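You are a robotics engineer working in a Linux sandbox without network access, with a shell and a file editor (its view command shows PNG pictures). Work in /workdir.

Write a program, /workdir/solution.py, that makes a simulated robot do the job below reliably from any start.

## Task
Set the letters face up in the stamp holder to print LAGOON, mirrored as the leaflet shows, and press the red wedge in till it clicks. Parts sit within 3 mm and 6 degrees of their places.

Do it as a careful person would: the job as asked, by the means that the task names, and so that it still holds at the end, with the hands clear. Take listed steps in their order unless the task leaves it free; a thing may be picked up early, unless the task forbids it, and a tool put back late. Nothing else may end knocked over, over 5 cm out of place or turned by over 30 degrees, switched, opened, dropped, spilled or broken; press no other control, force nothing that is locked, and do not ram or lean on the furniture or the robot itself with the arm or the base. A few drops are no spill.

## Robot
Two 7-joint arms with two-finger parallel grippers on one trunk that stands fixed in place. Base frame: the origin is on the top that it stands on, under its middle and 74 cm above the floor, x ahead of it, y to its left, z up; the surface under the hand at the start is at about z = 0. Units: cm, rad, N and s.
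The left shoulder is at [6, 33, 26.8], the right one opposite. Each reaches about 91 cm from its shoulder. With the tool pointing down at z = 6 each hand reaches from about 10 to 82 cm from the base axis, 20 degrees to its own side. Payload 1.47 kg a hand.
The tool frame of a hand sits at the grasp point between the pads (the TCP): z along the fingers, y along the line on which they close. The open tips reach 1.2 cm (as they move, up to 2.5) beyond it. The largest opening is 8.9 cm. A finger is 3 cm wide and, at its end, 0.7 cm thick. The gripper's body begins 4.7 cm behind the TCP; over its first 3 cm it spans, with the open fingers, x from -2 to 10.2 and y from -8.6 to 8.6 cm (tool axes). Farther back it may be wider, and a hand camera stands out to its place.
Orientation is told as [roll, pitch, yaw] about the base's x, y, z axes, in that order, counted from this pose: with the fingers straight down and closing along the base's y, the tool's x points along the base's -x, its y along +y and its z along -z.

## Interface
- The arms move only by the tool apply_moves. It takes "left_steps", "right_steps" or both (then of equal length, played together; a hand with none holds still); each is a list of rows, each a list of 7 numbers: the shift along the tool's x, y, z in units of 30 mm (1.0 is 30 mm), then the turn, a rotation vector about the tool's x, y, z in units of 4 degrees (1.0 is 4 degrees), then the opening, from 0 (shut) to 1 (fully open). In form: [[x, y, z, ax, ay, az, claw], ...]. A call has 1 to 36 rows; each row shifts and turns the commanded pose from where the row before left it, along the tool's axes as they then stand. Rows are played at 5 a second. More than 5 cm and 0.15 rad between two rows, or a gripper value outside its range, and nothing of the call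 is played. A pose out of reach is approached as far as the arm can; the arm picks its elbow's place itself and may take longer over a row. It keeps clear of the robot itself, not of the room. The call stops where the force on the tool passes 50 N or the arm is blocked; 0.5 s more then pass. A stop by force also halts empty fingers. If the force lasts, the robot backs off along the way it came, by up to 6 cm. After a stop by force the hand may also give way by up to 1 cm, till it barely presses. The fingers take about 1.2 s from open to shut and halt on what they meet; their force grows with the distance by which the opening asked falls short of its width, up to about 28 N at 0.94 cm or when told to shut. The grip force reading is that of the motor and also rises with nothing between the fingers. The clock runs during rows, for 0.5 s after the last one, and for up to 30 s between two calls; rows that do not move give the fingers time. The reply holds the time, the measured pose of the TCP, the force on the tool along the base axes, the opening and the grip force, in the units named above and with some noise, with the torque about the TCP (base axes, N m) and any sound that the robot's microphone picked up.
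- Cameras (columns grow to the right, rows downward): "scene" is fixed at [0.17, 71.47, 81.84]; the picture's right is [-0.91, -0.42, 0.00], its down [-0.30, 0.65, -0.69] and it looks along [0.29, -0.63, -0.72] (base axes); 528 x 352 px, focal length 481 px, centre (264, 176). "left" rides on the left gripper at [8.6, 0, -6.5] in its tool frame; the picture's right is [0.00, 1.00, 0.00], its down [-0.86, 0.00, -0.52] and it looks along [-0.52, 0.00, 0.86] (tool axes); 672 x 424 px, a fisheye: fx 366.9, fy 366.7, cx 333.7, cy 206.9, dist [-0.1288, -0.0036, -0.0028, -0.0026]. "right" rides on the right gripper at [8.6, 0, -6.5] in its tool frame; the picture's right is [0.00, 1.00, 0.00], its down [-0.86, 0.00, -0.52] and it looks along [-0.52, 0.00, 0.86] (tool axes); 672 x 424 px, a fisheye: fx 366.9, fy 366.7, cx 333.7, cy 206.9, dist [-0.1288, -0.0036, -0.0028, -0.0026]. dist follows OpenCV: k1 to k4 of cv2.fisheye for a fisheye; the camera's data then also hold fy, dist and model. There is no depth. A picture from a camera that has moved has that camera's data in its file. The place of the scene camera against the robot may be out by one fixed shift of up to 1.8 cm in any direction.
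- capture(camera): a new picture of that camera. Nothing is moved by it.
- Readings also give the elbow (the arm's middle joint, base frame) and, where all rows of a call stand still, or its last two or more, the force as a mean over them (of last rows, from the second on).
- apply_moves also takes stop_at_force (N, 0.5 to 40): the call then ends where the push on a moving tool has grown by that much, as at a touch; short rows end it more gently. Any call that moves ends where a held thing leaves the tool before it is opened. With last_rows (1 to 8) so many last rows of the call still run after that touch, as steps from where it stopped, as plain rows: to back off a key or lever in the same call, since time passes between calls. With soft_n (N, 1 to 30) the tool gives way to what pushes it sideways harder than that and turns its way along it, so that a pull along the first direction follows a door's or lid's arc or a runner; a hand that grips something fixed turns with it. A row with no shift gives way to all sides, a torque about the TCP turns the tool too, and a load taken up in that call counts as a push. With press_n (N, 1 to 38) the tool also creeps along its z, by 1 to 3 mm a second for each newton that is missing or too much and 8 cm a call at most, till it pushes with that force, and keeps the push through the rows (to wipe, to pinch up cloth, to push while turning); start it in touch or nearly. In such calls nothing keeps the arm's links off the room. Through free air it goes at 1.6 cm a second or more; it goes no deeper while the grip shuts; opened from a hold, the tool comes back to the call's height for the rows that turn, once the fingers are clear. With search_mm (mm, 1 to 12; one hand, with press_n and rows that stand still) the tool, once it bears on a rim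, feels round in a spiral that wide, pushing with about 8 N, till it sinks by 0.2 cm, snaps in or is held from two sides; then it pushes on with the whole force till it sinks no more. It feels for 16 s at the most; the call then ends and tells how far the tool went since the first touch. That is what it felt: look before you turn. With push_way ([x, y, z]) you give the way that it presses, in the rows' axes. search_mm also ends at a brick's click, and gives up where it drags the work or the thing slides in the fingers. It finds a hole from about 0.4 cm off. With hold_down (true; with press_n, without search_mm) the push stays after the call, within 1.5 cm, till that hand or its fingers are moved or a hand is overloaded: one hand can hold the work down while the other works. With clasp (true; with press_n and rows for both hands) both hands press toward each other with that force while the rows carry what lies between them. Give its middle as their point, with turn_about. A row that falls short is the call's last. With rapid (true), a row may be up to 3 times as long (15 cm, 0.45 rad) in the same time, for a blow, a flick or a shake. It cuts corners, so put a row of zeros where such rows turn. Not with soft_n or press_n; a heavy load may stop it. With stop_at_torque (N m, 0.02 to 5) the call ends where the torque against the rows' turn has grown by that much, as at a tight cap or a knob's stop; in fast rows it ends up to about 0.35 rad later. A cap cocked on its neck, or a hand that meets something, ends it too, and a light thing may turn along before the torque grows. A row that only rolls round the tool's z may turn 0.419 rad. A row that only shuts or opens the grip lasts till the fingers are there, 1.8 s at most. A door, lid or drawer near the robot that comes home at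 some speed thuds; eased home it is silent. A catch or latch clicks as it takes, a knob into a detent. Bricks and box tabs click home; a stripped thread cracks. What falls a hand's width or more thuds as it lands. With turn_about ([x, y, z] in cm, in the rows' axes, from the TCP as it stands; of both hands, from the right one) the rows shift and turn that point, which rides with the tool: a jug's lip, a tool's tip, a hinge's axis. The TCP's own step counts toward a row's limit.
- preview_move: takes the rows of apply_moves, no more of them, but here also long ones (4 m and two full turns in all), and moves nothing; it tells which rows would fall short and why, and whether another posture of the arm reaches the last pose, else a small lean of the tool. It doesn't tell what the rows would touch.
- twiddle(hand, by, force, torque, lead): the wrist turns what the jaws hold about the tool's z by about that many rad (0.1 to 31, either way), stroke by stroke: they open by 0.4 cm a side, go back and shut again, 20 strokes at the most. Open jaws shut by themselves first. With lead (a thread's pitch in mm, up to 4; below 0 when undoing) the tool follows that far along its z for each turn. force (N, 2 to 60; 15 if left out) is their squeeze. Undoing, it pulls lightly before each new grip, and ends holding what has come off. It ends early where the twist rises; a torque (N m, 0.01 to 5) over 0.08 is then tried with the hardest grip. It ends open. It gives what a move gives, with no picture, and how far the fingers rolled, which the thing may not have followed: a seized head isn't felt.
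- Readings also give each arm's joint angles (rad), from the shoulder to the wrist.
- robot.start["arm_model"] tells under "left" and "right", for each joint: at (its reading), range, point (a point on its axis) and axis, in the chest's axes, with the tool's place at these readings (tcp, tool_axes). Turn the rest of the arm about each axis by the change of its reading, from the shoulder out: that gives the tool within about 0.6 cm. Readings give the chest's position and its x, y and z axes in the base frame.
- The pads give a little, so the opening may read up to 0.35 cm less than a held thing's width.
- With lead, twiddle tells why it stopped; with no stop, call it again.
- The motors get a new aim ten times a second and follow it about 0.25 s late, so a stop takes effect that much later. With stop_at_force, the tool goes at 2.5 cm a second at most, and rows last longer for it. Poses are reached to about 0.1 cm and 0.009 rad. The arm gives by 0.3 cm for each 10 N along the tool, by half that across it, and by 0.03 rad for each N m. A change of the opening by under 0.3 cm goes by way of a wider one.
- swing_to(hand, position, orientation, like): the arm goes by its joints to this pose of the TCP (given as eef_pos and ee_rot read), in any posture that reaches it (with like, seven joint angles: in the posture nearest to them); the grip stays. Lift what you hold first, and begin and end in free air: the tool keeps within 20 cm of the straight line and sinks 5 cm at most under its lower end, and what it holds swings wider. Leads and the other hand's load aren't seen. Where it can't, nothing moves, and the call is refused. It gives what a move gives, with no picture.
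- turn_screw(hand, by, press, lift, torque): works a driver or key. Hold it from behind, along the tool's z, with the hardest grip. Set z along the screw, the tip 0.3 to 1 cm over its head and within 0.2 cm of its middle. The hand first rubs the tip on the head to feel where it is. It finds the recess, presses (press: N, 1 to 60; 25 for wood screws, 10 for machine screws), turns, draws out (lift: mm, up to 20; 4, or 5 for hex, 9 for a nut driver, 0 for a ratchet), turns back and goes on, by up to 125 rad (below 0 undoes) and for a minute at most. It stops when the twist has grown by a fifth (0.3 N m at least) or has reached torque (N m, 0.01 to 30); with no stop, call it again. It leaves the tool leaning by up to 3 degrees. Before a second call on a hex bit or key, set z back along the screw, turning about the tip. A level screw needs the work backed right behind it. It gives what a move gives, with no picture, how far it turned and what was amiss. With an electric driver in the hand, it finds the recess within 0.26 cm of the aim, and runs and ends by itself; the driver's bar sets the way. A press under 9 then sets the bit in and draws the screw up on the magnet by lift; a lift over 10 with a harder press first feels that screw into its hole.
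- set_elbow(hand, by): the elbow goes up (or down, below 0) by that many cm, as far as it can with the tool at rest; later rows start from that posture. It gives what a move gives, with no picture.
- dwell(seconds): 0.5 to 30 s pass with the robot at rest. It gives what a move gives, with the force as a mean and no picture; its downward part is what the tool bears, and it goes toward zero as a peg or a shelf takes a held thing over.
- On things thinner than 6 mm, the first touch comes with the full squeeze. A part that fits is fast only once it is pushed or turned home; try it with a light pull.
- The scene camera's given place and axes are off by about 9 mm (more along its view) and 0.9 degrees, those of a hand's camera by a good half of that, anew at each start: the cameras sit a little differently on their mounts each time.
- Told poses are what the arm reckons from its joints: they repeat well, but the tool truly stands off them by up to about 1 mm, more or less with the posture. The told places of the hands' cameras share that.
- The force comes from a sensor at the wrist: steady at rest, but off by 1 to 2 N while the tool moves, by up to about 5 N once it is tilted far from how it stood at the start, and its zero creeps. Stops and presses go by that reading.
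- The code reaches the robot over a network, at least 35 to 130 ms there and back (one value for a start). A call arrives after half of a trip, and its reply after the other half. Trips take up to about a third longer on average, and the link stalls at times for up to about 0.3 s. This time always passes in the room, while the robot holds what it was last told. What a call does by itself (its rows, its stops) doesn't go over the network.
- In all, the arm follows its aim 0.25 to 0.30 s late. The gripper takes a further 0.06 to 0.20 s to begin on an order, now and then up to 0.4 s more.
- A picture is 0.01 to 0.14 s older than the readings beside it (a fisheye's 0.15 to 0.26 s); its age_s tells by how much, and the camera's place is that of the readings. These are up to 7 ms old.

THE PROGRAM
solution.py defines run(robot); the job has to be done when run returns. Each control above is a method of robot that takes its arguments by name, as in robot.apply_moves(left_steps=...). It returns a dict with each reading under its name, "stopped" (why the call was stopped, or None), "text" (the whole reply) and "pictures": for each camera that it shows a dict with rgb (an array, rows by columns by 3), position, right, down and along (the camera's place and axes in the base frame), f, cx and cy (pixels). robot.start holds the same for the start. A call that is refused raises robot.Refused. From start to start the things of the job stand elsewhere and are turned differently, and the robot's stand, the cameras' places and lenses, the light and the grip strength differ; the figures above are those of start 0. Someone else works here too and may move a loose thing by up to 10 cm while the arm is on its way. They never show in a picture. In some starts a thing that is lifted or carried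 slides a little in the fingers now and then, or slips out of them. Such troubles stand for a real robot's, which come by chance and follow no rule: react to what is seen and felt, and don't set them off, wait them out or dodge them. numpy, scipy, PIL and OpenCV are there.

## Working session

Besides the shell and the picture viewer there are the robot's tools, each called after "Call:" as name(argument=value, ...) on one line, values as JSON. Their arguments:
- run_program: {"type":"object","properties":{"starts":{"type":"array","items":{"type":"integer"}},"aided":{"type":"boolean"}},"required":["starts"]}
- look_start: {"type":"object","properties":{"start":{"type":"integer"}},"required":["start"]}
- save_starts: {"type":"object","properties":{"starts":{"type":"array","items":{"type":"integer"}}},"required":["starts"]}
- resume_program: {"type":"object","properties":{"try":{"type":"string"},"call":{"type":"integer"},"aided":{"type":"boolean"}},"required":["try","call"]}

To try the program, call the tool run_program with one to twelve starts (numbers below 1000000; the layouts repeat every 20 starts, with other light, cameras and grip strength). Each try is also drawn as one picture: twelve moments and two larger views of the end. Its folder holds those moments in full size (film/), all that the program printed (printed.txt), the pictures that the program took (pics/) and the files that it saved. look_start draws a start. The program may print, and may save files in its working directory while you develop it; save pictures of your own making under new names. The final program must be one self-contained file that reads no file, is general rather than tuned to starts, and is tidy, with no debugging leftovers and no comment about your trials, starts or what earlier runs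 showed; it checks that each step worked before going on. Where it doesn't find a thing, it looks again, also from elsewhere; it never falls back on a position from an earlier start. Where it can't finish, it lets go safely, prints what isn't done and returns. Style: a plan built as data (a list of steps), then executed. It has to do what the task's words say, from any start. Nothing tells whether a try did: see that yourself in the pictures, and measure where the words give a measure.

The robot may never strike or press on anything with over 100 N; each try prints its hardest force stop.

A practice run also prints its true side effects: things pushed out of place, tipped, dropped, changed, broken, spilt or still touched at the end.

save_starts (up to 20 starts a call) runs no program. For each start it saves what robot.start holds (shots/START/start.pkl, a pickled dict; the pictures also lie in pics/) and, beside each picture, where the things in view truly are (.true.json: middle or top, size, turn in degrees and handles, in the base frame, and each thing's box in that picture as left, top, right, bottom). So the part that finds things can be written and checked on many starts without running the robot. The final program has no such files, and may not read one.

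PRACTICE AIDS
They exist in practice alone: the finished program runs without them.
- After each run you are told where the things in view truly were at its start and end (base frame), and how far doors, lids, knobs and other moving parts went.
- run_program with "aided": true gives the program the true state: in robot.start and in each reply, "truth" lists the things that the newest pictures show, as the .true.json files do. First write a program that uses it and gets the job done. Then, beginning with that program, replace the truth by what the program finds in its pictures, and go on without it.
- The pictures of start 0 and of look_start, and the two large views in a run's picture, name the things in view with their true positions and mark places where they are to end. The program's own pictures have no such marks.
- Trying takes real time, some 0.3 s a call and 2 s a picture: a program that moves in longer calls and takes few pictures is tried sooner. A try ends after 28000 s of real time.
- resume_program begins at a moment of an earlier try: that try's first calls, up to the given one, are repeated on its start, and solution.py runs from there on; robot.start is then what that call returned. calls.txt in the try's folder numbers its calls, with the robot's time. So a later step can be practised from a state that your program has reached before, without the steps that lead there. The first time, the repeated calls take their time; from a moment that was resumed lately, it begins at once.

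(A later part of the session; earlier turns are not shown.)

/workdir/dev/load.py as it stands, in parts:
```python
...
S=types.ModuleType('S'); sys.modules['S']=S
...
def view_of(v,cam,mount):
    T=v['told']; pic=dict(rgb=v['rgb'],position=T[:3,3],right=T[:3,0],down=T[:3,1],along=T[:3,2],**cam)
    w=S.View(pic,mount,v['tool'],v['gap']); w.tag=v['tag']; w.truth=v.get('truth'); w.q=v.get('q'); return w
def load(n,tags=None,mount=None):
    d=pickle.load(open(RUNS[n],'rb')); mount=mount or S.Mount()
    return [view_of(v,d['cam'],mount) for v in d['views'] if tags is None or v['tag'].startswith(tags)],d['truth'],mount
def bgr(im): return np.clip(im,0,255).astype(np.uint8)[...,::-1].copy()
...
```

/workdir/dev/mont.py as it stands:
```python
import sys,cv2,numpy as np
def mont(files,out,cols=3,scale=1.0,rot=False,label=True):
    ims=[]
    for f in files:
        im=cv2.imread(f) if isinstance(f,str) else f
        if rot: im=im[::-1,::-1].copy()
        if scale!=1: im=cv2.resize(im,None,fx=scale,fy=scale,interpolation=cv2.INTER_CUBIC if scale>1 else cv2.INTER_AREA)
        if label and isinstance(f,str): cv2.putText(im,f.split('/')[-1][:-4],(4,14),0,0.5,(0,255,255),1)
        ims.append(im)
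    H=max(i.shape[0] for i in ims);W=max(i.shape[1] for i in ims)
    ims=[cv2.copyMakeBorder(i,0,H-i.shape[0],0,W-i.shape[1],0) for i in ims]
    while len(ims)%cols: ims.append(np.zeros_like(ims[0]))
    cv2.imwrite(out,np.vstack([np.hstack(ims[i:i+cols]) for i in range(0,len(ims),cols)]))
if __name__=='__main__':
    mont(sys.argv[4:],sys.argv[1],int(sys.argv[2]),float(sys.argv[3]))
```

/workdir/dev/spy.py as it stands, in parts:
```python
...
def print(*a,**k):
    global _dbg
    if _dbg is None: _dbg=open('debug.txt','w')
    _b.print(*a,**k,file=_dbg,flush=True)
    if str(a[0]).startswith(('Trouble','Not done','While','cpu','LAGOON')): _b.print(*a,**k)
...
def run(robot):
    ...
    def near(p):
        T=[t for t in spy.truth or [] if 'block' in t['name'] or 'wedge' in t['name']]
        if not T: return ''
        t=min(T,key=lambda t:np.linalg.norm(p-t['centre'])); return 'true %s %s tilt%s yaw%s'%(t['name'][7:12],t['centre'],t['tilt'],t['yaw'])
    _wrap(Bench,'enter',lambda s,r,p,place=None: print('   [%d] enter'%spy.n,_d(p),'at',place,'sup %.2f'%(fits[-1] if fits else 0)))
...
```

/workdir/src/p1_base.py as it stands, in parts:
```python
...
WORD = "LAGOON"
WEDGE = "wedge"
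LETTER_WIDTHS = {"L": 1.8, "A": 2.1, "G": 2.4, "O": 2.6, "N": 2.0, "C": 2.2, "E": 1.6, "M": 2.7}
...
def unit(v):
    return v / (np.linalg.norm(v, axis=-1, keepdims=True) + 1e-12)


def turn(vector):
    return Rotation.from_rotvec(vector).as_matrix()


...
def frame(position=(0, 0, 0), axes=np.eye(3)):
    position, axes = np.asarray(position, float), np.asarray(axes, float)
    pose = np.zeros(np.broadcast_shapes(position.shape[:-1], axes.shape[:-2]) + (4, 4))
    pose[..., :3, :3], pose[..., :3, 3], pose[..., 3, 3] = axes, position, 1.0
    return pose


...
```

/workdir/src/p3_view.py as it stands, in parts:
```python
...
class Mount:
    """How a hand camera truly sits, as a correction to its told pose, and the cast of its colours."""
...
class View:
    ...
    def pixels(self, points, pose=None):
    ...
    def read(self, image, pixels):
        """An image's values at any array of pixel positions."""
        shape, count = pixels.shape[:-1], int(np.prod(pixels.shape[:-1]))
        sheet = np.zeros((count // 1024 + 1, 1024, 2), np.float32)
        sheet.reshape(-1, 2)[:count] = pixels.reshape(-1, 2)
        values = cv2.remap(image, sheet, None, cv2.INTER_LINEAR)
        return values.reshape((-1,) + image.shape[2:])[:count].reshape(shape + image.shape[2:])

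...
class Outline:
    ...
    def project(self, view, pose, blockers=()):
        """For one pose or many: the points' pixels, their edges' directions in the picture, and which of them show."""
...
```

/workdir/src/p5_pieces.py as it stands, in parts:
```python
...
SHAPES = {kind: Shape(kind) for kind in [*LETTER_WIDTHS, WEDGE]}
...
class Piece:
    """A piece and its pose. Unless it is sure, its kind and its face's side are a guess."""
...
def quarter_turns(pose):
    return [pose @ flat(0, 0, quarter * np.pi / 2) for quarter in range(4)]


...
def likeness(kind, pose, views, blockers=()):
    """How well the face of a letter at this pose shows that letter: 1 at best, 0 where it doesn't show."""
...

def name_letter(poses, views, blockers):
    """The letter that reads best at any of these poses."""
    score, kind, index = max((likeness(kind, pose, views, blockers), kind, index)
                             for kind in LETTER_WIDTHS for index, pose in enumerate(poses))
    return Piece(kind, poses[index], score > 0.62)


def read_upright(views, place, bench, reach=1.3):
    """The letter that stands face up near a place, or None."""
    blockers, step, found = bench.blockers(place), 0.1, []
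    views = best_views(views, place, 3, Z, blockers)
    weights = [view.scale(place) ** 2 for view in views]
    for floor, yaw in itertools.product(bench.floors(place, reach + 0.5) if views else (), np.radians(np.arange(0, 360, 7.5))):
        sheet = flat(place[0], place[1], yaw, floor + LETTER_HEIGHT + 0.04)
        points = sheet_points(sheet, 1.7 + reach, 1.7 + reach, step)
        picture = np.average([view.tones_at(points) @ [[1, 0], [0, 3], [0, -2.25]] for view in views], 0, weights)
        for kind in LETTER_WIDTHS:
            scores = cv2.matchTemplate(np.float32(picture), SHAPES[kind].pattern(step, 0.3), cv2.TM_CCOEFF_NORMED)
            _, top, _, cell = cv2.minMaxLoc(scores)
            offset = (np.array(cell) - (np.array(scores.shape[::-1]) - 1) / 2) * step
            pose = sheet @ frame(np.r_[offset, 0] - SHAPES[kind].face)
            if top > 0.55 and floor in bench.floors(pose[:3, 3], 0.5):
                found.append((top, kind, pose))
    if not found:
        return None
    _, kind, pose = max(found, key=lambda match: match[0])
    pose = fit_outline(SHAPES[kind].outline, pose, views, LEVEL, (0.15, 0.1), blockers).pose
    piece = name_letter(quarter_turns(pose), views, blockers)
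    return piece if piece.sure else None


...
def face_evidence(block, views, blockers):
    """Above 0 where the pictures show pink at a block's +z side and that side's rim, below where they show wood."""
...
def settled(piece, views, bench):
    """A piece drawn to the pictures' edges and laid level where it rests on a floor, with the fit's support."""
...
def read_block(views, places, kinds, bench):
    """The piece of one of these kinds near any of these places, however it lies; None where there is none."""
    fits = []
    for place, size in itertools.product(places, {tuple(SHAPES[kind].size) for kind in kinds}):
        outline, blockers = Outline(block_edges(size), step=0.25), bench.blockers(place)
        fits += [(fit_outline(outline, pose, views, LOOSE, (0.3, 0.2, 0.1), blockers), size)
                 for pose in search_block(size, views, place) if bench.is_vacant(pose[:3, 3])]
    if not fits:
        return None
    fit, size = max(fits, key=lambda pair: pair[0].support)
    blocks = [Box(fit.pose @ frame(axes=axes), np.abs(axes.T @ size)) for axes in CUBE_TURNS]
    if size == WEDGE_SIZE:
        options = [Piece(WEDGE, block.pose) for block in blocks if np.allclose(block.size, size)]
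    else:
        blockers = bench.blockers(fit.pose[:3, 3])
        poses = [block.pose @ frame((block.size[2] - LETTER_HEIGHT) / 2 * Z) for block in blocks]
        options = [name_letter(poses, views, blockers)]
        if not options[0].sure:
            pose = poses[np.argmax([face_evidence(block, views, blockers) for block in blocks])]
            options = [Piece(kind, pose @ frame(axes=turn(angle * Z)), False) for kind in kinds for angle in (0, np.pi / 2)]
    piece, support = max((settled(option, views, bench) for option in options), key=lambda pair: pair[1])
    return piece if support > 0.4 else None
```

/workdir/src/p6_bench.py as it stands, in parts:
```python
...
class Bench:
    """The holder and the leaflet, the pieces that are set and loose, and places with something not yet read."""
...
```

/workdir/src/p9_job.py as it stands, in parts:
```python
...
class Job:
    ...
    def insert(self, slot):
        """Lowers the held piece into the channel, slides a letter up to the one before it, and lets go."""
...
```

```bash
cd /workdir && for n in 10 11 12 13 14 15 16 17 18 19 26 28; do echo "== $n"; cat runs/017_start$n/debug.txt | cut -c1-150; done; ls runs | tail -30; cat dev/t15.py dev/t12.py
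```

```text
== 10
Done: move the left hand aside
Done: find the holder
   [38] enter M [29.39 -4.45  2.38] tilt0 yaw-90 at [29.33 -4.68  1.9 ] sup 0.86
   [38] enter A [38.95 -9.32  2.38] tilt0 yaw57 at [38.85 -9.39  1.9 ] sup 0.83
   [38] enter O [ 49.21 -50.59   2.37] tilt0 yaw-15 at [ 49.05 -50.84   1.9 ] sup 0.94
   [38] enter O [26.72  6.34  2.37] tilt0 yaw-39 at [26.78  6.3   1.9 ] sup 0.94
   [38] enter G [43.15  7.75  2.38] tilt0 yaw-76 at [43.02  7.88  1.9 ] sup 0.96
   [38] enter N [ 47.17 -41.05   2.37] tilt0 yaw-111 at [ 47.  -41.1   1.9] sup 0.87
   [38] enter C [ 33.83 -46.92   2.38] tilt0 yaw-89 at [ 33.78 -46.91   1.9 ] sup 0.94
   [38] enter L [ 45.03 -16.6    2.38] tilt0 yaw123 at [ 44.89 -16.61   1.9 ] sup 0.84
   [38] enter E [39.47  4.02  2.38] tilt0 yaw-90 at [39.29  4.11  1.9 ] sup 0.95
   [53] enter wedge [ 46.86 -12.26   2.3 ] tilt0 yaw-75 at [ 46.86 -12.1    1.9 ] sup 0.86
Done: find the pieces
LAGOON is set and the wedge has clicked.
cpu 10 calls 53 time 72
== 11
Done: move the left hand aside
Done: find the holder
   [39] enter M [24.16 -4.58  2.38] tilt0 yaw-89 at [24.21 -4.8   1.9 ] sup 0.87
   [39] enter C [ 28.6  -47.03   2.38] tilt0 yaw-90 at [ 28.58 -47.06   1.9 ] sup 0.90
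   [39] enter G [39.39  5.91  2.37] tilt0 yaw169 at [39.49  5.91  1.9 ] sup 0.98
   [39] enter O [ 18.75 -23.13   2.38] tilt0 yaw-171 at [ 18.4  -23.28   1.9 ] sup 0.92
   [39] enter L [21.22  4.03  2.37] tilt0 yaw-3 at [21.23  3.96  1.9 ] sup 0.98
   [39] enter E [34.11  3.9   2.38] tilt0 yaw-90 at [33.98  3.92  1.9 ] sup 0.93
   [39] enter A [15.85 -4.82  1.17] tilt0 yaw51 at [15.96 -5.02  1.9 ] sup 0.98
   [55] enter N [ 32.78 -56.93   1.  ] tilt90 yaw-29 at [ 32.81 -57.07   1.9 ] sup 0.74
   [70] enter O [ 37.83 -56.87   1.3 ] tilt90 yaw179 at [ 38.06 -57.34   1.9 ] sup 0.72
   [85] enter wedge [ 20.04 -17.29   2.3 ] tilt0 yaw49 at [ 19.67 -17.03   1.9 ] sup 0.42
Done: find the pieces
LAGOON is set and the wedge has clicked.
cpu 16 calls 85 time 118
== 12
Done: move the left hand aside
Done: find the holder
   [39] enter O [30.86 -0.24  2.38] tilt0 yaw-7 at [30.88 -0.27  1.9 ] sup 0.82
   [39] enter M [24.17  0.48  2.38] tilt0 yaw-90 at [24.13  0.47  1.9 ] sup 0.89
   [39] enter G [38.27 -4.73  2.38] tilt0 yaw-68 at [38.39 -4.75  1.9 ] sup 0.93
   [39] enter O [ 44.54 -24.86   2.37] tilt0 yaw-11 at [ 44.93 -25.24   1.9 ] sup 0.86
   [39] enter C [ 28.62 -42.04   2.38] tilt0 yaw-89 at [ 28.71 -42.27   1.9 ] sup 0.94
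   [39] enter A [ 40.99 -12.37   2.38] tilt0 yaw-88 at [ 41.15 -12.25   1.9 ] sup 0.91
   [39] enter L [19.62  0.76  2.38] tilt0 yaw160 at [19.62  0.96  1.9 ] sup 0.85
   [39] enter N [ 44.32 -19.25   2.38] tilt0 yaw-157 at [ 44.67 -19.49   1.9 ] sup 0.92
   [39] enter E [34.17  8.95  2.38] tilt0 yaw-90 at [34.11  8.99  1.9 ] sup 0.95
   [55] enter wedge [ 41.65 -32.85   2.3 ] tilt0 yaw45 at [ 41.7  -32.99   1.9 ] sup 0.43
Done: find the pieces
LAGOON is set and the wedge has clicked.
cpu 10 calls 55 time 80
== 13
Done: move the left hand aside
Done: find the holder
   [38] enter M [29.16 10.45  2.38] tilt0 yaw-89 at [29.18 10.24  1.9 ] sup 0.90
   [38] enter O [ 35.28 -20.95   2.38] tilt0 yaw-176 at [ 35.16 -21.01   1.9 ] sup 0.87
   [38] enter O [48.29  1.26  2.38] tilt0 yaw-83 at [48.42  1.23  1.9 ] sup 0.81
   [38] enter C [ 33.69 -32.04   2.38] tilt0 yaw-89 at [ 33.66 -32.26   1.9 ] sup 0.98
   [38] enter A [ 47.22 -37.29   2.38] tilt0 yaw-171 at [ 47.15 -37.27   1.9 ] sup 0.91
   [38] enter L [38.7   5.31  2.38] tilt0 yaw-8 at [38.68  5.24  1.9 ] sup 0.91
   [38] enter N [ 40.41 -34.95   2.38] tilt0 yaw-180 at [ 40.4  -35.02   1.9 ] sup 0.85
   [38] enter G [39.69 23.57  2.38] tilt0 yaw-43 at [39.69 23.49  1.9 ] sup 0.96
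   [38] enter E [39.19 18.93  2.38] tilt0 yaw-90 at [39.18 18.99  1.9 ] sup 0.98
   [41] REFUSED swing_to it found no way there; nothing moved [ 19.44 -34.82   5.26] [-0.76 -0.17  0.    2.92  0.42  1.14 -2.92]
   [53] enter wedge [ 21.77 -26.43   0.7 ] tilt90 yaw-65 at [ 21.91 -26.5    1.9 ] sup 0.53
Done: find the pieces
LAGOON is set and the wedge has clicked.
cpu 10 calls 53 time 72
== 14
Done: move the left hand aside
Done: find the holder
   [38] enter M [19.32 10.23  2.37] tilt0 yaw-90 at [19.23 10.06  1.9 ] sup 0.93
   [38] enter O [ 31.   -18.99   2.38] tilt0 yaw-99 at [ 30.84 -19.14   1.9 ] sup 0.86
   [38] enter G [31.23  5.58  2.38] tilt0 yaw45 at [31.25  5.61  1.9 ] sup 0.88
   [38] enter O [32.63 -7.55  2.38] tilt0 yaw-143 at [32.55 -7.64  1.9 ] sup 0.88
   [38] enter C [ 23.76 -32.17   2.38] tilt0 yaw-90 at [ 23.89 -32.42   1.9 ] sup 0.93
   [38] enter N [38.94  1.34  2.38] tilt0 yaw178 at [39.01  1.39  1.9 ] sup 0.85
   [38] enter E [29.32 18.8   2.38] tilt0 yaw-90 at [29.2  18.85  1.9 ] sup 0.94
   [38] enter L [16.38 -5.97  2.37] tilt0 yaw105 at [16.54 -5.95  1.9 ] sup 0.99
   [54] enter A [ 41.48 -40.22   1.05] tilt90 yaw-85 at [ 41.92 -40.6    1.9 ] sup 0.74
   [71] enter wedge [20.58 -1.64  2.3 ] tilt0 yaw122 at [20.52 -1.68  1.9 ] sup 0.36
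Done: find the pieces
LAGOON is set and the wedge has clicked.
cpu 14 calls 71 time 97
== 15
Done: move the left hand aside
Done: find the holder
   [38] enter M [19.41 10.56  2.38] tilt0 yaw-90 at [19.32 10.55  1.9 ] sup 0.86
   [38] enter A [34.82  5.    2.38] tilt0 yaw79 at [34.86  4.89  1.9 ] sup 0.83
   [38] enter O [21.47 -4.07  2.38] tilt0 yaw-118 at [21.66 -4.19  1.9 ] sup 0.77
   [38] enter G [ 33.25 -14.74   2.38] tilt0 yaw-9 at [ 33.23 -14.87   1.9 ] sup 0.88
   [38] enter O [15.91 -3.85  2.37] tilt0 yaw-112 at [15.66 -3.72  1.9 ] sup 0.98
   [38] enter C [ 23.91 -31.98   2.38] tilt0 yaw-90 at [ 23.83 -32.18   1.9 ] sup 0.95
   [38] enter L [37.47 -1.8   2.38] tilt0 yaw-89 at [37.65 -1.84  1.9 ] sup 0.81
   [38] enter N [ 36.29 -40.13   1.18] tilt0 yaw-98 at [ 36.38 -40.35   1.9 ] sup 0.87
   [38] enter E [29.46 19.07  2.38] tilt0 yaw-90 at [29.27 19.11  1.9 ] sup 0.96
   [53] enter wedge [32.92 22.38  2.31] tilt0 yaw111 at [33.   22.63  1.9 ] sup 0.84
Done: find the pieces
LAGOON is set and the wedge has clicked.
cpu 10 calls 53 time 76
== 16
Done: move the left hand aside
Done: find the holder
   [38] enter M [19.22 10.48  2.38] tilt0 yaw-90 at [19.14 10.26  1.9 ] sup 0.92
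   [38] enter G [36.64  5.33  2.38] tilt0 yaw-128 at [36.66  5.35  1.9 ] sup 0.88
   [38] enter O [ 37.71 -26.69   2.37] tilt0 yaw-147 at [ 37.82 -26.64   1.9 ] sup 0.82
   [38] enter O [17.37 17.97  2.38] tilt0 yaw-56 at [17.35 18.    1.9 ] sup 0.90
   [38] enter C [ 23.68 -31.95   2.38] tilt0 yaw-90 at [ 23.85 -31.97   1.9 ] sup 0.94
   [38] enter N [ 33.78 -15.51   2.38] tilt0 yaw-142 at [ 33.77 -15.67   1.9 ] sup 0.72
   [38] enter A [ 17.43 -31.45   2.37] tilt0 yaw-8 at [ 17.35 -31.5    1.9 ] sup 0.96
   [38] enter L [17.26 -6.58  2.37] tilt0 yaw26 at [17.22 -6.75  1.9 ] sup 0.96
   [38] enter E [29.22 19.01  2.38] tilt0 yaw-90 at [29.09 18.81  1.9 ] sup 0.93
   [44] REFUSED swing_to it found no way there; nothing moved [23.89 23.85  9.44] [ 1.34  0.67  0.    1.47 -0.24  1.15 -0.9 ]
   [44] REFUSED swing_to it found no way there; nothing moved [26.43 27.42  9.94] [ 1.33  0.71  0.    1.42 -0.3   1.04 -1.39]
   [45] REFUSED swing_to it found no way there; nothing moved [20.29 21.39  9.95] [ 1.36  0.63  0.    1.51 -0.12  1.24 -0.42]
   [45] REFUSED swing_to it found no way there; nothing moved [23.77 23.66  9.44] [ 1.35  0.61  0.    1.57 -0.29  1.05 -1.11]
   [54] enter wedge [24.7  23.24  2.3 ] tilt0 yaw-172 at [24.57 23.29  1.9 ] sup 0.89
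Done: find the pieces
LAGOON is set and the wedge has clicked.
cpu 10 calls 54 time 76
== 17
Done: move the left hand aside
Done: find the holder
   [39] enter M [19.2   0.37  2.37] tilt0 yaw-89 at [19.07  0.56  1.9 ] sup 0.90
   [39] enter G [ 35.1  -34.56   2.38] tilt0 yaw82 at [ 34.94 -34.78   1.9 ] sup 0.77
   [39] enter O [ 38.29 -12.29   2.38] tilt0 yaw-170 at [ 38.2  -12.24   1.9 ] sup 0.85
   [39] enter A [37.11 -5.66  2.38] tilt0 yaw-134 at [37.14 -5.76  1.9 ] sup 0.79
   [39] enter N [14.58 -6.54  2.38] tilt0 yaw-50 at [14.64 -6.49  1.9 ] sup 0.66
   [39] enter C [ 23.74 -42.16   2.38] tilt0 yaw-90 at [ 23.76 -42.15   1.9 ] sup 0.89
   [39] enter O [29.37 13.77  2.38] tilt0 yaw-144 at [29.18 13.66  1.9 ] sup 0.91
   [39] enter E [29.08  9.01  2.38] tilt0 yaw-91 at [28.98  8.91  1.9 ] sup 0.87
   [39] enter L [ 14.45 -12.61   2.38] tilt0 yaw-165 at [ 14.45 -12.49   1.9 ] sup 0.70
   [57] enter wedge [10.69  5.65  0.7 ] tilt90 yaw169 at [10.52  5.47  1.9 ] sup 0.55
Done: find the pieces
LAGOON is set and the wedge has clicked.
cpu 10 calls 57 time 80
== 18
Done: move the left hand aside
Done: find the holder
   [39] enter O [42.3   7.42  2.38] tilt0 yaw-22 at [42.41  7.28  1.9 ] sup 0.84
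   [39] enter O [ 38.97 -23.52   2.38] tilt0 yaw-8 at [ 38.87 -23.71   1.9 ] sup 0.84
   [39] enter M [29.18 10.52  2.38] tilt0 yaw-89 at [29.16 10.3   1.9 ] sup 0.94
   [39] enter C [ 33.64 -31.99   2.38] tilt0 yaw-89 at [ 33.62 -32.21   1.9 ] sup 0.91
   [39] enter A [26.79 -0.41  2.37] tilt0 yaw149 at [26.9  -0.45  1.9 ] sup 0.91
   [39] enter L [21.75  7.64  1.18] tilt0 yaw-153 at [22.16  7.3   1.9 ] sup 0.95
   [39] enter E [39.17 19.03  2.38] tilt0 yaw-90 at [39.17 18.79  1.9 ] sup 0.94
   [54] enter N [ 21.31 -14.2    1.  ] tilt90 yaw-30 at [ 21.38 -14.45   1.9 ] sup 0.73
   [70] enter wedge [ 46.88 -14.67   2.3 ] tilt0 yaw158 at [ 46.88 -14.72   1.9 ] sup 0.36
   [74] enter G [39.84 25.72  1.17] tilt0 yaw42 at [39.93 25.78  1.9 ] sup 0.41
Done: find the pieces
LAGOON is set and the wedge has clicked.
cpu 14 calls 74 time 102
== 19
Done: move the left hand aside
Done: find the holder
   [38] enter M [24.48  5.33  2.37] tilt0 yaw-91 at [24.24  5.44  1.9 ] sup 0.88
   [38] enter N [ 26.22 -32.41   2.38] tilt0 yaw-65 at [ 26.19 -32.56   1.9 ] sup 0.85
   [38] enter C [ 28.93 -37.06   2.38] tilt0 yaw-90 at [ 28.93 -37.07   1.9 ] sup 0.97
   [38] enter O [44.89  8.04  1.18] tilt0 yaw-18 at [44.75  8.16  1.9 ] sup 0.89
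   [38] enter A [ 23.8  -19.93   2.38] tilt0 yaw-37 at [ 23.71 -20.06   1.9 ] sup 0.89
   [38] enter L [41.3   3.48  2.38] tilt0 yaw-132 at [41.24  3.41  1.9 ] sup 0.84
   [38] enter G [ 44.21 -29.     2.38] tilt0 yaw44 at [ 43.94 -28.84   1.9 ] sup 0.92
   [38] enter E [34.49 13.88  2.38] tilt0 yaw-91 at [34.51 13.92  1.9 ] sup 0.92
   [54] enter O? [ 46.72 -12.68   1.4 ] tilt90 yaw-103 at [ 46.97 -12.84   1.9 ] sup 0.55
   [69] enter wedge [ 33.64 -44.68   1.1 ] tilt0 yaw88 at [ 33.42 -44.57   1.9 ] sup 0.46
Done: find the pieces
LAGOON is set and the wedge has clicked.
cpu 14 calls 69 time 106
== 26
Done: move the left hand aside
Done: find the holder
   [38] enter O [29.54  2.55  2.38] tilt0 yaw-37 at [29.51  2.42  1.9 ] sup 0.87
   [38] enter M [24.27  5.38  2.38] tilt0 yaw-89 at [24.27  5.18  1.9 ] sup 0.87
   [38] enter C [ 16.33 -30.84   1.17] tilt0 yaw-16 at [ 16.92 -31.05   1.9 ] sup 0.52
   [38] enter G [ 22.45 -19.23   2.38] tilt0 yaw7 at [ 22.45 -19.31   1.9 ] sup 0.95
   [38] enter C [ 28.7  -37.08   2.38] tilt0 yaw-90 at [ 28.65 -37.08   1.9 ] sup 0.96
   [38] enter N [ 31.24 -27.73   2.38] tilt0 yaw-171 at [ 31.18 -27.84   1.9 ] sup 0.69
   [38] enter L [25.3  -3.52  2.38] tilt0 yaw-161 at [25.24 -3.57  1.9 ] sup 0.88
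   [38] enter E [34.28 13.86  2.38] tilt0 yaw-91 at [34.29 13.9   1.9 ] sup 0.92
   [53] enter A [ 32.26 -45.71   1.05] tilt90 yaw-116 at [ 32.38 -46.09   1.9 ] sup 0.74
   [68] enter wedge [ 37.92 -18.29   2.31] tilt0 yaw-91 at [ 37.95 -18.61   1.9 ] sup 0.38
   [68] enter C [ 16.34 -30.83   1.17] tilt0 yaw-16 at [ 17.41 -32.3    1.9 ] sup 0.51
   [75] REFUSED swing_to it found no way there; nothing moved [14.76 24.09  7.46] [ 1.16  0.79  0.    1.45  0.73  1.35 -2.31]
   [81] enter None at [ 3.57 23.99  1.9 ] sup 0.21
   [101] enter None at [ 46.92 -31.13   1.9 ] sup 0.13
   [115] enter None at [  1.64 -41.01   1.9 ] sup 0.16
   [130] enter None at None sup 0.37
Trouble at 'find the pieces': not in sight: O
   [154] enter C [ 28.64 -37.08   2.38] tilt0 yaw-90 at [ 28.65 -37.08   1.9 ] sup 0.84
   [154] enter O [29.53  2.57  2.38] tilt0 yaw-38 at [29.51  2.42  1.9 ] sup 0.83
   [154] enter M [24.3   5.4   2.37] tilt0 yaw-90 at [24.27  5.43  1.9 ] sup 0.98
   [154] enter G [ 22.55 -19.19   2.37] tilt0 yaw6 at [ 22.7  -19.31   1.9 ] sup 0.94
   [154] enter N [ 31.18 -27.83   2.38] tilt0 yaw-170 at [ 31.18 -27.84   1.9 ] sup 0.79
   [154] enter E [34.28 13.83  2.38] tilt0 yaw-90 at [34.29 13.9   1.9 ] sup 0.82
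   [154] enter L [25.37 -3.57  2.37] tilt0 yaw-161 at [25.24 -3.57  1.9 ] sup 0.93
   [170] enter A [ 32.26 -45.72   1.05] tilt90 yaw-121 at [ 32.38 -46.09   1.9 ] sup 0.74
   [185] enter wedge [ 37.91 -18.29   2.31] tilt0 yaw89 at [ 37.95 -18.61   1.9 ] sup 0.40
   [188] enter O [ 16.46 -31.13   1.17] tilt0 yaw-15 at [ 16.67 -31.55   1.9 ] sup 0.63
Done: find the pieces
LAGOON is set and the wedge has clicked.
cpu 79 calls 188 time 331
== 28
Done: move the left hand aside
Done: find the holder
   [37] enter M [24.43  5.39  2.38] tilt0 yaw-90 at [24.42  5.25  1.9 ] sup 0.96
   [37] enter O [ 40.68 -39.42   2.38] tilt0 yaw-119 at [ 40.72 -39.49   1.9 ] sup 0.88
   [37] enter A [ 39.25 -21.42   2.38] tilt0 yaw-112 at [ 39.2  -21.49   1.9 ] sup 0.91
   [37] enter N [ 43.3  -14.64   2.37] tilt0 yaw-20 at [ 43.44 -14.73   1.9 ] sup 0.95
   [37] enter C [ 28.92 -37.02   2.38] tilt0 yaw-89 at [ 28.97 -37.     1.9 ] sup 0.92
   [37] enter L [41.44  6.11  2.37] tilt0 yaw-56 at [41.42  6.02  1.9 ] sup 0.98
   [37] enter E [34.43 13.94  2.38] tilt0 yaw-90 at [34.41 14.01  1.9 ] sup 0.94
   [54] enter O? [46.74 -5.04  1.4 ] tilt90 yaw-80 at [47.18 -4.98  1.9 ] sup 0.50
   [69] enter G [15.39 12.19  1.4 ] tilt90 yaw72 at [14.91 11.98  1.9 ] sup 0.71
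   [84] enter wedge [ 38.66 -45.7    1.1 ] tilt0 yaw158 at [ 38.73 -45.74   1.9 ] sup 0.39
Done: find the pieces
LAGOON is set and the wedge has clicked.
cpu 17 calls 84 time 117
010_start7
010_start8
011_start0
012_start0
013_start0
013_start7
014_start0
015_start0
016_start0
016_start1
016_start2
016_start3
016_start4
016_start5
016_start6
016_start7
016_start8
016_start9
017_start10
017_start11
017_start12
017_start13
017_start14
017_start15
017_start16
017_start17
017_start18
017_start19
017_start26
017_start28
import sys; sys.path.insert(0,'/workdir/dev')
from load import *
from S import *
class Rob:
    def __init__(s,n): s.start=pickle.load(open('/workdir/shots/%d/start.pkl'%n,'rb'))
def setup(n):
    vs,T,H,F=loadc(n,('over',)); B=Bench(); B.holder=H; B.leaflet=F; r=Rob(n)
    R=Hand(r,'right',B); L=Hand(r,'left',B); R.other=L; L.other=R
    L.q=L.chain.solve(frame((18,60,33),tool_axes(np.radians(-20))))[0][0]
    fits=[f for f in pickle.load(open('dev/fits.pkl','rb')) if f[0]==n]
    B.loose=[Piece(k,p,s) for _,_,k,p,s in fits]
    for t in T:
        if 'block' in t['name'] and t['tilt']==0 and not any(np.linalg.norm(p.centre-t['centre'])<1 for p in B.loose):
            B.loose.append(Piece(t['name'][7].upper(),flat(*t['centre'][:2],np.radians(t['yaw']),t['foot_top_z'][0]+1.175)))
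    return B,R
def desc(T): return 'lean %.0f roll %.0f'%(np.degrees(np.arctan2(T[2,0],-T[2,2])),np.degrees(np.arcsin(T[2,1])))
if __name__=='__main__':
  for n in (map(int,sys.argv[1:]) if sys.argv[1:] else RUNS):
    B,R=setup(n)
    for pc in list(B.loose):
        if pc.kind in 'CEM': continue
        for k in range(4):
            t0=time.time()
            if plan_setting(R,B,pc): break
            m=plan_moving(R,B,pc)
            if m is None: print(n,pc.kind,pc.centre,'NO PLAN'); break
            g,pose=m; new=Piece(pc.kind,pose)
            print(n,pc.kind,pc.centre.round(1),'tips',pc.tips_to_go,desc(pc.pose@g.tool),'hold %.1f w %.1f'%(g.hold,g.width),'->',new.centre.round(1),new.tips_to_go,desc(pose@g.tool),'t%.1f'%(time.time()-t0))
            B.loose[B.loose.index(pc)]=new; pc=new
        B.loose.remove(pc)
import sys; sys.path.insert(0,'/workdir/dev')
from load import *
from S import *
def overlay(v,pc,label=''):
    p=v.pixels(pc.centre); im=cv2.resize(cv2.getRectSubPix(bgr(v.rgb),(110,110),tuple(map(float,p))),None,fx=3,fy=3,interpolation=cv2.INTER_CUBIC)
    px,al,sh=SHAPES[pc.kind].outline.project(v,pc.pose)
    for q in px[sh]: cv2.circle(im,tuple(np.int32((q-p+55)*3)),1,(255,255,0),-1)
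    cv2.putText(im,label,(4,16),0,.5,(0,255,255),1); return im
if __name__=='__main__':
  ims=[]; keep=[]; rng=np.random.default_rng(0); sup=[]
  _s=S.settled
  def st(*a):
      r=_s(*a); sup.append(round(r[1],2)); return r
  S.settled=st
  for n in RUNS:
    vs,T,H,F=loadc(n,('top','side')); groups={}; B=Bench(); B.holder=H; B.leaflet=F
    for v in vs: groups.setdefault(v.tag.split(' ',1)[1],[]).append(v)
    for g,L in groups.items():
        name=g.split(' ',1)[1]
        if len(L)<3 and 'wedge' not in name: continue
        ts=[min((t for t in v.truth if t['name']==name),key=lambda t:(t['tilt']==0,np.linalg.norm(v.eye-t['centre']))) for v in L]
        t=ts[-1]; L=[v for v,u in zip(L,ts) if u['centre']==t['centre']]
        p=np.array([*t['centre'][:2],1.9])+rng.uniform(-.6,.6,3)*[1,1,0]; t0=time.time(); sup.clear()
        pc=read_block(L,[p],[WEDGE] if is_red(L,p) else sorted(set(WORD)),B)
        if pc is None: print(n,name,'NONE',sup); continue
        print(n,name,'tilt',t['tilt'],'yaw',t['yaw'],'views',len(L),'->',pc.kind,pc.sure,'tilt %.0f yaw %.0f'%(np.degrees(np.arccos(np.clip(pc.pose[2,2],-1,1))),np.degrees(heading(pc.pose))),(pc.centre-t['centre']).round(2),sup,'t%.1f'%(time.time()-t0))
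        keep.append((n,[v.tag for v in L],pc.kind,pc.pose,pc.sure))
  pickle.dump(keep,open('dev/fits.pkl','wb'))
```

```bash
cd /workdir && cat > dev/logs.py <<'EOF'
import sys; sys.path.insert(0,'/workdir/dev')
from load import *
import S as _S
class Log:
    def __init__(s,folder):
        s.folder=folder; s.d=pickle.load(open(folder+'/log.pkl','rb')); s.raw={int(v['tag']):v for v in s.d['views']}; s.cache={}
        last=pickle.loads(s.d['views'][-1]['state']); s.mount=S.Mount(); s.mount.change=last['change']; s.mount.cast=last['cast']
        s.reads=s.d.get('reads',[]); s.calls=s.d['calls']
    def view(s,n):
        if n not in s.cache: s.cache[n]=view_of(s.raw[n],s.d['cam'],s.mount); s.cache[n].call=n
        return s.cache[n]
    def state(s,n): return pickle.loads(s.raw[n]['state'])
    def bench(s,n,loose=True):
        st=s.state(n); B=S.Bench(); B.holder=st['holder']; B.leaflet=st['leaflet']
        if B.leaflet is None: B.leaflet=pickle.loads(s.d['views'][-1]['state'])['leaflet']
        B.line=[S.Piece(k,p) for k,p in st['line']]; B.mapped=True
        if loose: B.loose=[S.Piece(*x) for x in st['loose']]
        return B
    def truth_near(s,calls,p):
        T=[t for n in calls for t in (s.raw[n]['truth'] or []) if 'block' in t['name'] or 'wedge' in t['name']]
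        return min(T,key=lambda t:np.linalg.norm((np.array(t['centre'])-p)[:2])) if T else None
def overlay(v,pc,label='',size=110,zoom=3):
    p=v.pixels(pc.centre); im=cv2.resize(cv2.getRectSubPix(bgr(v.rgb),(size,size),tuple(map(float,p))),None,fx=zoom,fy=zoom,interpolation=cv2.INTER_CUBIC)
    px,al,sh=S.SHAPES[pc.kind].outline.project(v,pc.pose)
    for q in px[sh]: cv2.circle(im,tuple(np.int32((q-p+size/2)*zoom)),1,(255,255,0),-1)
    cv2.putText(im,label,(4,16),0,.5,(0,255,255),1); return im
def tile(ims,cols,out):
    ims=list(ims); 
    while len(ims)%cols: ims.append(np.zeros_like(ims[0]))
    cv2.imwrite(out,np.vstack([np.hstack(ims[i:i+cols]) for i in range(0,len(ims),cols)]))
def tn(t): return '%s tilt%s'%(t['name'][7:12],t['tilt']) if t else None
EOF
cat > dev/t17.py <<'EOF'
from logs import *
from S import *
import glob
rec=[]
_fo=S.fit_outline; _nl=S.name_letter; _lk=S.likeness
def fo(*a,**k):
    f=_fo(*a,**k); rec.append(('s',f.support)); return f
S.fit_outline=fo
def nl(poses,views,bl):
    sc=sorted(((_lk(k,p,views,bl),k) for k in LETTER_WIDTHS for p in poses),reverse=True)
    rec.append(('l',sc[0][0],sc[0][1],[x for x in sc if x[1]!=sc[0][1]][0])); return _nl(poses,views,bl)
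S.name_letter=nl
rows=[]
for f in sorted(glob.glob('runs/017_start*')):
    L=Log(f)
    for name,calls,place,_,res,n in L.reads:
        if name!='read_upright' or not calls: continue
        rec.clear(); B=L.bench(calls[-1],False)
        pc=S.read_upright([L.view(c) for c in calls],place,B)
        t=L.truth_near(calls,place)
        if len(rec)>1:
            good=t['tilt']==0 and t['name'][7].upper()==rec[1][2]
            rows.append((good,rec[1][1],rec[0][1],rec[1][2],rec[1][3],tn(t),f[-2:],len(calls)))
for g in (False,True):
    R=sorted([r for r in rows if r[0]==g],key=lambda r:r[1])
    for r in (R if not g else R[:14]+sorted(R,key=lambda r:r[2])[:8]): print(g,'like %.2f sup %.2f'%r[1:3],r[3],'2nd %.2f %s'%r[4],r[5:])
    print(len(R))
EOF
python3 dev/t17.py
```

```text
False like 0.20 sup 0.48 L 2nd 0.19 E ('king  tilt0', '11', 6)
False like 0.21 sup 0.55 E 2nd 0.19 L ('king  tilt0', '10', 6)
False like 0.24 sup 0.46 N 2nd 0.23 L ('king  tilt0', '26', 8)
False like 0.26 sup 0.54 L 2nd 0.26 M ('king  tilt0', '19', 6)
False like 0.27 sup 0.55 L 2nd 0.25 M ('king  tilt90', '17', 6)
False like 0.28 sup 0.55 L 2nd 0.21 M ('king  tilt90', '13', 6)
False like 0.30 sup 0.38 M 2nd 0.26 L ('king  tilt0', '16', 6)
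False like 0.31 sup 0.33 M 2nd 0.30 L ('king  tilt0', '19', 1)
False like 0.33 sup 0.46 C 2nd 0.30 N ('king  tilt0', '15', 6)
False like 0.33 sup 0.28 L 2nd 0.26 M ('king  tilt90', '13', 1)
False like 0.34 sup 0.23 L 2nd 0.29 M ('king  tilt0', '16', 1)
False like 0.35 sup 0.52 L 2nd 0.33 M ('king  tilt0', '28', 6)
False like 0.36 sup 0.55 L 2nd 0.35 C ('king  tilt0', '14', 6)
False like 0.36 sup 0.37 L 2nd 0.36 N ('king  tilt0', '11', 1)
False like 0.38 sup 0.46 C 2nd 0.35 G ('g blo tilt33', '18', 6)
False like 0.38 sup 0.42 C 2nd 0.35 L ('king  tilt0', '14', 1)
False like 0.39 sup 0.33 G 2nd 0.37 C ('king  tilt0', '18', 1)
False like 0.39 sup 0.42 M 2nd 0.38 C ('king  tilt0', '28', 1)
False like 0.40 sup 0.47 N 2nd 0.32 G ('king  tilt0', '26', 6)
False like 0.41 sup 0.42 C 2nd 0.37 L ('king  tilt0', '15', 1)
False like 0.42 sup 0.21 L 2nd 0.38 M ('king  tilt90', '17', 1)
False like 0.42 sup 0.27 C 2nd 0.36 L ('king  tilt0', '26', 1)
False like 0.43 sup 0.40 C 2nd 0.35 L ('king  tilt0', '26', 1)
False like 0.44 sup 0.24 L 2nd 0.35 C ('king  tilt0', '10', 1)
False like 0.44 sup 0.61 L 2nd 0.26 C ('king  tilt0', '12', 6)
False like 0.49 sup 0.27 C 2nd 0.45 G ('king  tilt0', '12', 1)
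False like 0.53 sup 0.47 C 2nd 0.51 O ('o blo tilt32', '26', 8)
False like 0.54 sup 0.49 L 2nd 0.41 N ('king  tilt0', '18', 6)
False like 0.65 sup 0.51 C 2nd 0.55 G ('o blo tilt32', '26', 6)
False like 0.65 sup 0.52 C 2nd 0.55 G ('o blo tilt32', '26', 6)
False like 0.72 sup 0.41 G 2nd 0.58 C ('g blo tilt33', '18', 1)
False like 0.81 sup 0.63 O 2nd 0.72 G ('o blo tilt32', '26', 1)
32
True like 0.82 sup 0.66 N 2nd 0.37 M ('n blo tilt0', '17', 6)
True like 0.86 sup 0.92 G 2nd 0.65 C ('g blo tilt0', '19', 6)
True like 0.88 sup 0.85 N 2nd 0.28 M ('n blo tilt0', '14', 6)
True like 0.88 sup 0.87 N 2nd 0.31 M ('n blo tilt0', '15', 6)
True like 0.90 sup 0.95 N 2nd 0.28 L ('n blo tilt0', '28', 6)
True like 0.90 sup 0.85 N 2nd 0.30 L ('n blo tilt0', '19', 6)
True like 0.90 sup 0.94 M 2nd 0.46 E ('m blo tilt0', '18', 6)
True like 0.90 sup 0.70 L 2nd 0.64 E ('l blo tilt0', '17', 6)
True like 0.91 sup 0.85 N 2nd 0.30 L ('n blo tilt0', '13', 6)
True like 0.91 sup 0.79 N 2nd 0.34 M ('n blo tilt0', '26', 8)
True like 0.92 sup 0.72 N 2nd 0.30 L ('n blo tilt0', '16', 6)
True like 0.92 sup 0.92 N 2nd 0.31 L ('n blo tilt0', '12', 6)
True like 0.92 sup 0.83 A 2nd 0.23 L ('a blo tilt0', '15', 6)
True like 0.92 sup 0.69 N 2nd 0.33 M ('n blo tilt0', '26', 6)
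True like 0.82 sup 0.66 N 2nd 0.37 M ('n blo tilt0', '17', 6)
True like 0.92 sup 0.69 N 2nd 0.33 M ('n blo tilt0', '26', 6)
True like 0.90 sup 0.70 L 2nd 0.64 E ('l blo tilt0', '17', 6)
True like 0.92 sup 0.72 N 2nd 0.30 L ('n blo tilt0', '16', 6)
True like 0.94 sup 0.76 G 2nd 0.71 C ('g blo tilt0', '17', 6)
True like 0.92 sup 0.77 O 2nd 0.72 G ('o blo tilt0', '15', 6)
True like 0.94 sup 0.79 A 2nd 0.22 E ('a blo tilt0', '17', 6)
True like 0.91 sup 0.79 N 2nd 0.34 M ('n blo tilt0', '26', 8)
105
```

```bash
cd /workdir && cat > dev/t18.py <<'EOF'
from logs import *
from S import *
import glob
sup=[]
_s=S.settled
def st(*a):
    r=_s(*a); sup.append(round(r[1],2)); return r
S.settled=st
ims=[]
for f in sorted(glob.glob(sys.argv[1])):
    L=Log(f)
    for name,calls,place,kinds,res,n in L.reads:
        if name!='read_block' or len(place)>1: continue
        sup.clear(); B=L.bench(calls[-1]); V=[L.view(c) for c in calls]
        pc=S.read_block(V,place,kinds,B); t=L.truth_near(calls,place[0])
        if pc is None: print(f[-2:],'None',max(sup,default=0),tn(t),np.linalg.norm(place[0]-t['centre']).round(1)); continue
        print(f[-2:],len(V),pc.kind,pc.sure,'tilt %.0f'%np.degrees(np.arccos(np.clip(pc.pose[2,2],-1,1))),'sup',sorted(sup)[::-1][:4],tn(t),(pc.centre-t['centre']).round(2))
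        if not pc.sure or pc.kind==WEDGE and max(sup)<0.7: ims+=[overlay(v,pc,f[-2:]+pc.kind,100,2) for v in (V*2)[:5]]
tile(ims,5,'m.png')
EOF
python3 dev/t18.py 'runs/017_start*'
```

```text
10 5 wedge True tilt 0 sup [0.86, 0.86, 0.57, 0.57] king  tilt0 [0.16 0.04 0.  ]
11 5 N True tilt 90 sup [0.74] n blo tilt90 [-0.22 -0.03 -0.  ]
11 5 O True tilt 90 sup [0.72] o blo tilt90 [-0.17  0.03 -0.  ]
11 5 wedge True tilt 0 sup [0.91, 0.91, 0.62, 0.61] king  tilt0 [-0.16 -0.09  0.  ]
12 5 wedge True tilt 0 sup [0.91, 0.91, 0.59, 0.59] king  tilt0 [-0.15 -0.05  0.  ]
13 5 wedge True tilt 90 sup [0.81, 0.81, 0.54, 0.53] king  tilt90 [-0.13 -0.03  0.  ]
14 5 A True tilt 90 sup [0.74] a blo tilt90 [-0.02 -0.12 -0.05]
14 5 wedge True tilt 0 sup [0.93, 0.92, 0.61, 0.61] king  tilt0 [-0.02 -0.14  0.  ]
15 5 wedge True tilt 0 sup [0.84, 0.84, 0.56, 0.56] king  tilt0 [0.12 0.08 0.01]
16 5 wedge True tilt 0 sup [0.89, 0.89, 0.47, 0.47] king  tilt0 [-0.1   0.04 -0.  ]
17 5 wedge True tilt 90 sup [0.81, 0.81, 0.55, 0.55] king  tilt90 [-0.21 -0.05  0.  ]
18 5 N True tilt 90 sup [0.73] n blo tilt90 [-0.09 -0.    0.  ]
18 5 wedge True tilt 0 sup [0.9, 0.9, 0.64, 0.64] king  tilt0 [-0.12  0.03  0.  ]
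19 5 O False tilt 90 sup [0.74, 0.66, 0.57, 0.55] o blo tilt90 [ 0.12 -0.08  0.  ]
19 5 wedge True tilt 0 sup [0.87, 0.87, 0.7, 0.7] king  tilt0 [ 0.14 -0.08  0.  ]
26 5 A True tilt 90 sup [0.74] a blo tilt90 [-0.04 -0.01 -0.05]
26 5 wedge True tilt 0 sup [0.89, 0.89, 0.65, 0.65] king  tilt0 [-0.08 -0.09  0.01]
26 None 0.23 m blo tilt0 27.8
26 None 0.25 king  tilt0 15.7
26 None 0.26 o blo tilt32 18.4
26 5 A True tilt 90 sup [0.74] a blo tilt90 [-0.04 -0.02 -0.05]
26 5 wedge True tilt 0 sup [0.88, 0.88, 0.65, 0.65] king  tilt0 [-0.09 -0.09  0.01]
28 5 O False tilt 90 sup [0.73, 0.61, 0.5, 0.47] o blo tilt90 [ 0.04 -0.04  0.  ]
28 5 G True tilt 90 sup [0.71] g blo tilt90 [ 0.19 -0.01  0.  ]
28 5 wedge True tilt 0 sup [0.9, 0.9, 0.65, 0.65] king  tilt0 [ 0.16 -0.    0.  ]
```

```bash
cd /workdir && python3 - <<'EOF'
import re
p='src/p5_pieces.py'; s=open(p).read()
s=s.replace('''def name_letter(poses, views, blockers):
    """The letter that reads best at any of these poses."""
    score, kind, index = max((likeness(kind, pose, views, blockers), kind, index)
                             for kind in LETTER_WIDTHS for index, pose in enumerate(poses))
    return Piece(kind, poses[index], score > 0.62)


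def read_upright(views, place, bench, reach=1.3):''','''def name_letter(poses, views, blockers, least=0.62):
    """The letter that reads best at any of these poses; it is sure where its likeness is over the least."""
    score, kind, index = max((likeness(kind, pose, views, blockers), kind, index)
                             for kind in LETTER_WIDTHS for index, pose in enumerate(poses))
    return Piece(kind, poses[index], score > least)


def read_upright(views, place, bench, least=0.86, reach=1.3):''')
s=s.replace('''    piece = name_letter(quarter_turns(pose), views, blockers)
    return piece''','''    piece = name_letter(quarter_turns(pose), views, blockers, least)
    return piece''')
s=s.replace('''            pose = poses[np.argmax([face_evidence(block, views, blockers) for block in blocks])]
            options = [Piece(kind, pose @ frame(axes=turn(angle * Z)), False) for kind in kinds for angle in (0, np.pi / 2)]
    piece, support = max((settled(option, views, bench) for option in options), key=lambda pair: pair[1])
    return piece if support > 0.4 else None''','''            evidence = np.array([face_evidence(block, views, blockers) for block in blocks])
            options = [Piece(kind, pose, False) for pose, pink in zip(poses, evidence) for kind in kinds
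                       if pink > evidence.max() - 0.5 and (fit.pose[:3, :3].T @ pose[:3, 0]).sum() > 0
                       and (fit.pose[:3, :3].T @ pose[:3, 1]).sum() != 0]
    piece, support = max((settled(option, views, bench) for option in options), key=lambda pair: pair[1])
    return piece if support > 0.56 else None''')
open(p,'w').write(s)
EOF
cat > dev/t19.py <<'EOF'
from logs import *
from S import *
import glob
sup=[]; ev={}
_s=S.settled; _fe=S.face_evidence
def st(*a):
    r=_s(*a); sup.append((round(r[1],2),r[0].kind,tuple(r[0].pose[:3,2].round(0).astype(int).tolist()))); return r
def fe(b,*a):
    r=_fe(b,*a); ev[tuple(b.pose[:3,2].round(0).astype(int).tolist())]=round(float(r),2); return r
S.settled=st; S.face_evidence=fe
for f in sorted(glob.glob('runs/016_start*')+glob.glob('runs/017_start*')):
    L=Log(f); seen={}
    for n,v in L.raw.items():
        if n<36: continue
        for t in v['truth'] or []:
            if 'block' in t['name'] and t['tilt']>0:
                d=np.array(t['centre'])-v['told'][:3,3]
                if np.linalg.norm(d)<24 and unit(d)@v['told'][:3,2]>0.93: seen.setdefault((t['name'],tuple(t['centre'])),(t,[]))[1].append(n)
    for t,calls in seen.values():
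        calls=calls[:5]
        if len(calls)<3: continue
        sup.clear(); ev.clear(); t0=time.time(); B=L.bench(calls[-1]); B.loose=[p for p in B.loose if np.linalg.norm(p.centre-t['centre'])>1.5]
        pc=S.read_block([L.view(c) for c in calls],[np.r_[t['centre'][:2],1.9]],sorted(set(WORD)),B)
        print(f[-2:],tn(t),len(calls),'->',pc and (pc.kind,pc.sure,'tilt %.0f'%np.degrees(np.arccos(np.clip(pc.pose[2,2],-1,1))),(pc.centre-t['centre']).round(2)),'t%.1f'%(time.time()-t0))
        if ev: print('     ',ev,'\n     ',sorted(sup)[::-1][:6],len(sup))
EOF
python3 dev/t19.py
```

```text
t0 g blo tilt90 5 -> ('G', True, 'tilt 90', array([0.08, 0.17, 0.  ])) t2.5
t1 o blo tilt90 5 -> ('O', True, 'tilt 90', array([0.24, 0.16, 0.  ])) t2.6
t3 o blo tilt71 5 -> ('O', True, 'tilt 68', array([-0.25,  0.12,  0.16])) t2.5
t5 l blo tilt90 5 -> ('L', True, 'tilt 90', array([-0.08, -0.02,  0.  ])) t2.5
t6 a blo tilt90 5 -> ('A', True, 'tilt 90', array([ 0.2 ,  0.11, -0.04])) t3.2
t6 o blo tilt32 5 -> ('O', True, 'tilt 32', array([ 0.17, -0.03,  0.  ])) t3.1
t7 g blo tilt90 5 -> ('G', True, 'tilt 90', array([-0.01, -0.3 ,  0.  ])) t3.2
t8 o blo tilt90 5 -> ('O', True, 'tilt 90', array([-0.19, -0.1 ,  0.  ])) t3.2
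t8 g blo tilt90 5 -> ('G', True, 'tilt 90', array([-0.07, -0.03,  0.  ])) t3.3
t9 o blo tilt90 5 -> ('O', True, 'tilt 90', array([-0.04, -0.12,  0.  ])) t3.2
11 o blo tilt90 5 -> ('O', True, 'tilt 90', array([-0.15,  0.02, -0.  ])) t3.1
11 n blo tilt90 5 -> ('N', True, 'tilt 90', array([-0.22, -0.03, -0.  ])) t3.1
14 a blo tilt90 5 -> ('A', True, 'tilt 90', array([-0.02, -0.12, -0.05])) t3.1
18 n blo tilt90 5 -> ('N', True, 'tilt 90', array([-0.09, -0.  ,  0.  ])) t3.1
19 o blo tilt90 5 -> ('O', True, 'tilt 90', array([ 0.12, -0.08,  0.  ])) t2.6
26 a blo tilt90 5 -> ('A', True, 'tilt 90', array([-0.04, -0.01, -0.05])) t2.7
28 o blo tilt90 5 -> ('O', True, 'tilt 90', array([ 0.04, -0.04,  0.  ])) t2.6
28 g blo tilt90 5 -> ('G', True, 'tilt 90', array([ 0.19, -0.01,  0.  ])) t2.7
```

```bash
cd /workdir && sed -n '/^def read_block/,$p' src/p5_pieces.py; python3 dev/t18.py 'runs/017_start19' ; python3 dev/t18.py 'runs/017_start28'
```

```text
def read_block(views, places, kinds, bench):
    """The piece of one of these kinds near any of these places, however it lies; None where there is none."""
    fits = []
    for place, size in itertools.product(places, {tuple(SHAPES[kind].size) for kind in kinds}):
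        outline, blockers = Outline(block_edges(size), step=0.25), bench.blockers(place)
        fits += [(fit_outline(outline, pose, views, LOOSE, (0.3, 0.2, 0.1), blockers), size)
                 for pose in search_block(size, views, place) if bench.is_vacant(pose[:3, 3])]
    if not fits:
        return None
    fit, size = max(fits, key=lambda pair: pair[0].support)
    blocks = [Box(fit.pose @ frame(axes=axes), np.abs(axes.T @ size)) for axes in CUBE_TURNS]
    if size == WEDGE_SIZE:
        options = [Piece(WEDGE, block.pose) for block in blocks if np.allclose(block.size, size)]
    else:
        blockers = bench.blockers(fit.pose[:3, 3])
        poses = [block.pose @ frame((block.size[2] - LETTER_HEIGHT) / 2 * Z) for block in blocks]
        options = [name_letter(poses, views, blockers)]
        if not options[0].sure:
            evidence = np.array([face_evidence(block, views, blockers) for block in blocks])
            options = [Piece(kind, pose, False) for pose, pink in zip(poses, evidence) for kind in kinds
                       if pink > evidence.max() - 0.5 and (fit.pose[:3, :3].T @ pose[:3, 0]).sum() > 0
                       and (fit.pose[:3, :3].T @ pose[:3, 1]).sum() != 0]
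    piece, support = max((settled(option, views, bench) for option in options), key=lambda pair: pair[1])
    return piece if support > 0.56 else None
19 5 O False tilt 90 sup [0.74, 0.65, 0.57, 0.55] o blo tilt90 [ 0.12 -0.08  0.  ]
19 5 wedge True tilt 0 sup [0.87, 0.87, 0.7, 0.7] king  tilt0 [ 0.14 -0.08  0.  ]
28 5 O False tilt 90 sup [0.72, 0.6, 0.5, 0.47] o blo tilt90 [ 0.04 -0.04  0.  ]
28 5 G True tilt 90 sup [0.71] g blo tilt90 [ 0.19 -0.01  0.  ]
28 5 wedge True tilt 0 sup [0.9, 0.9, 0.65, 0.65] king  tilt0 [ 0.16 -0.    0.  ]
```

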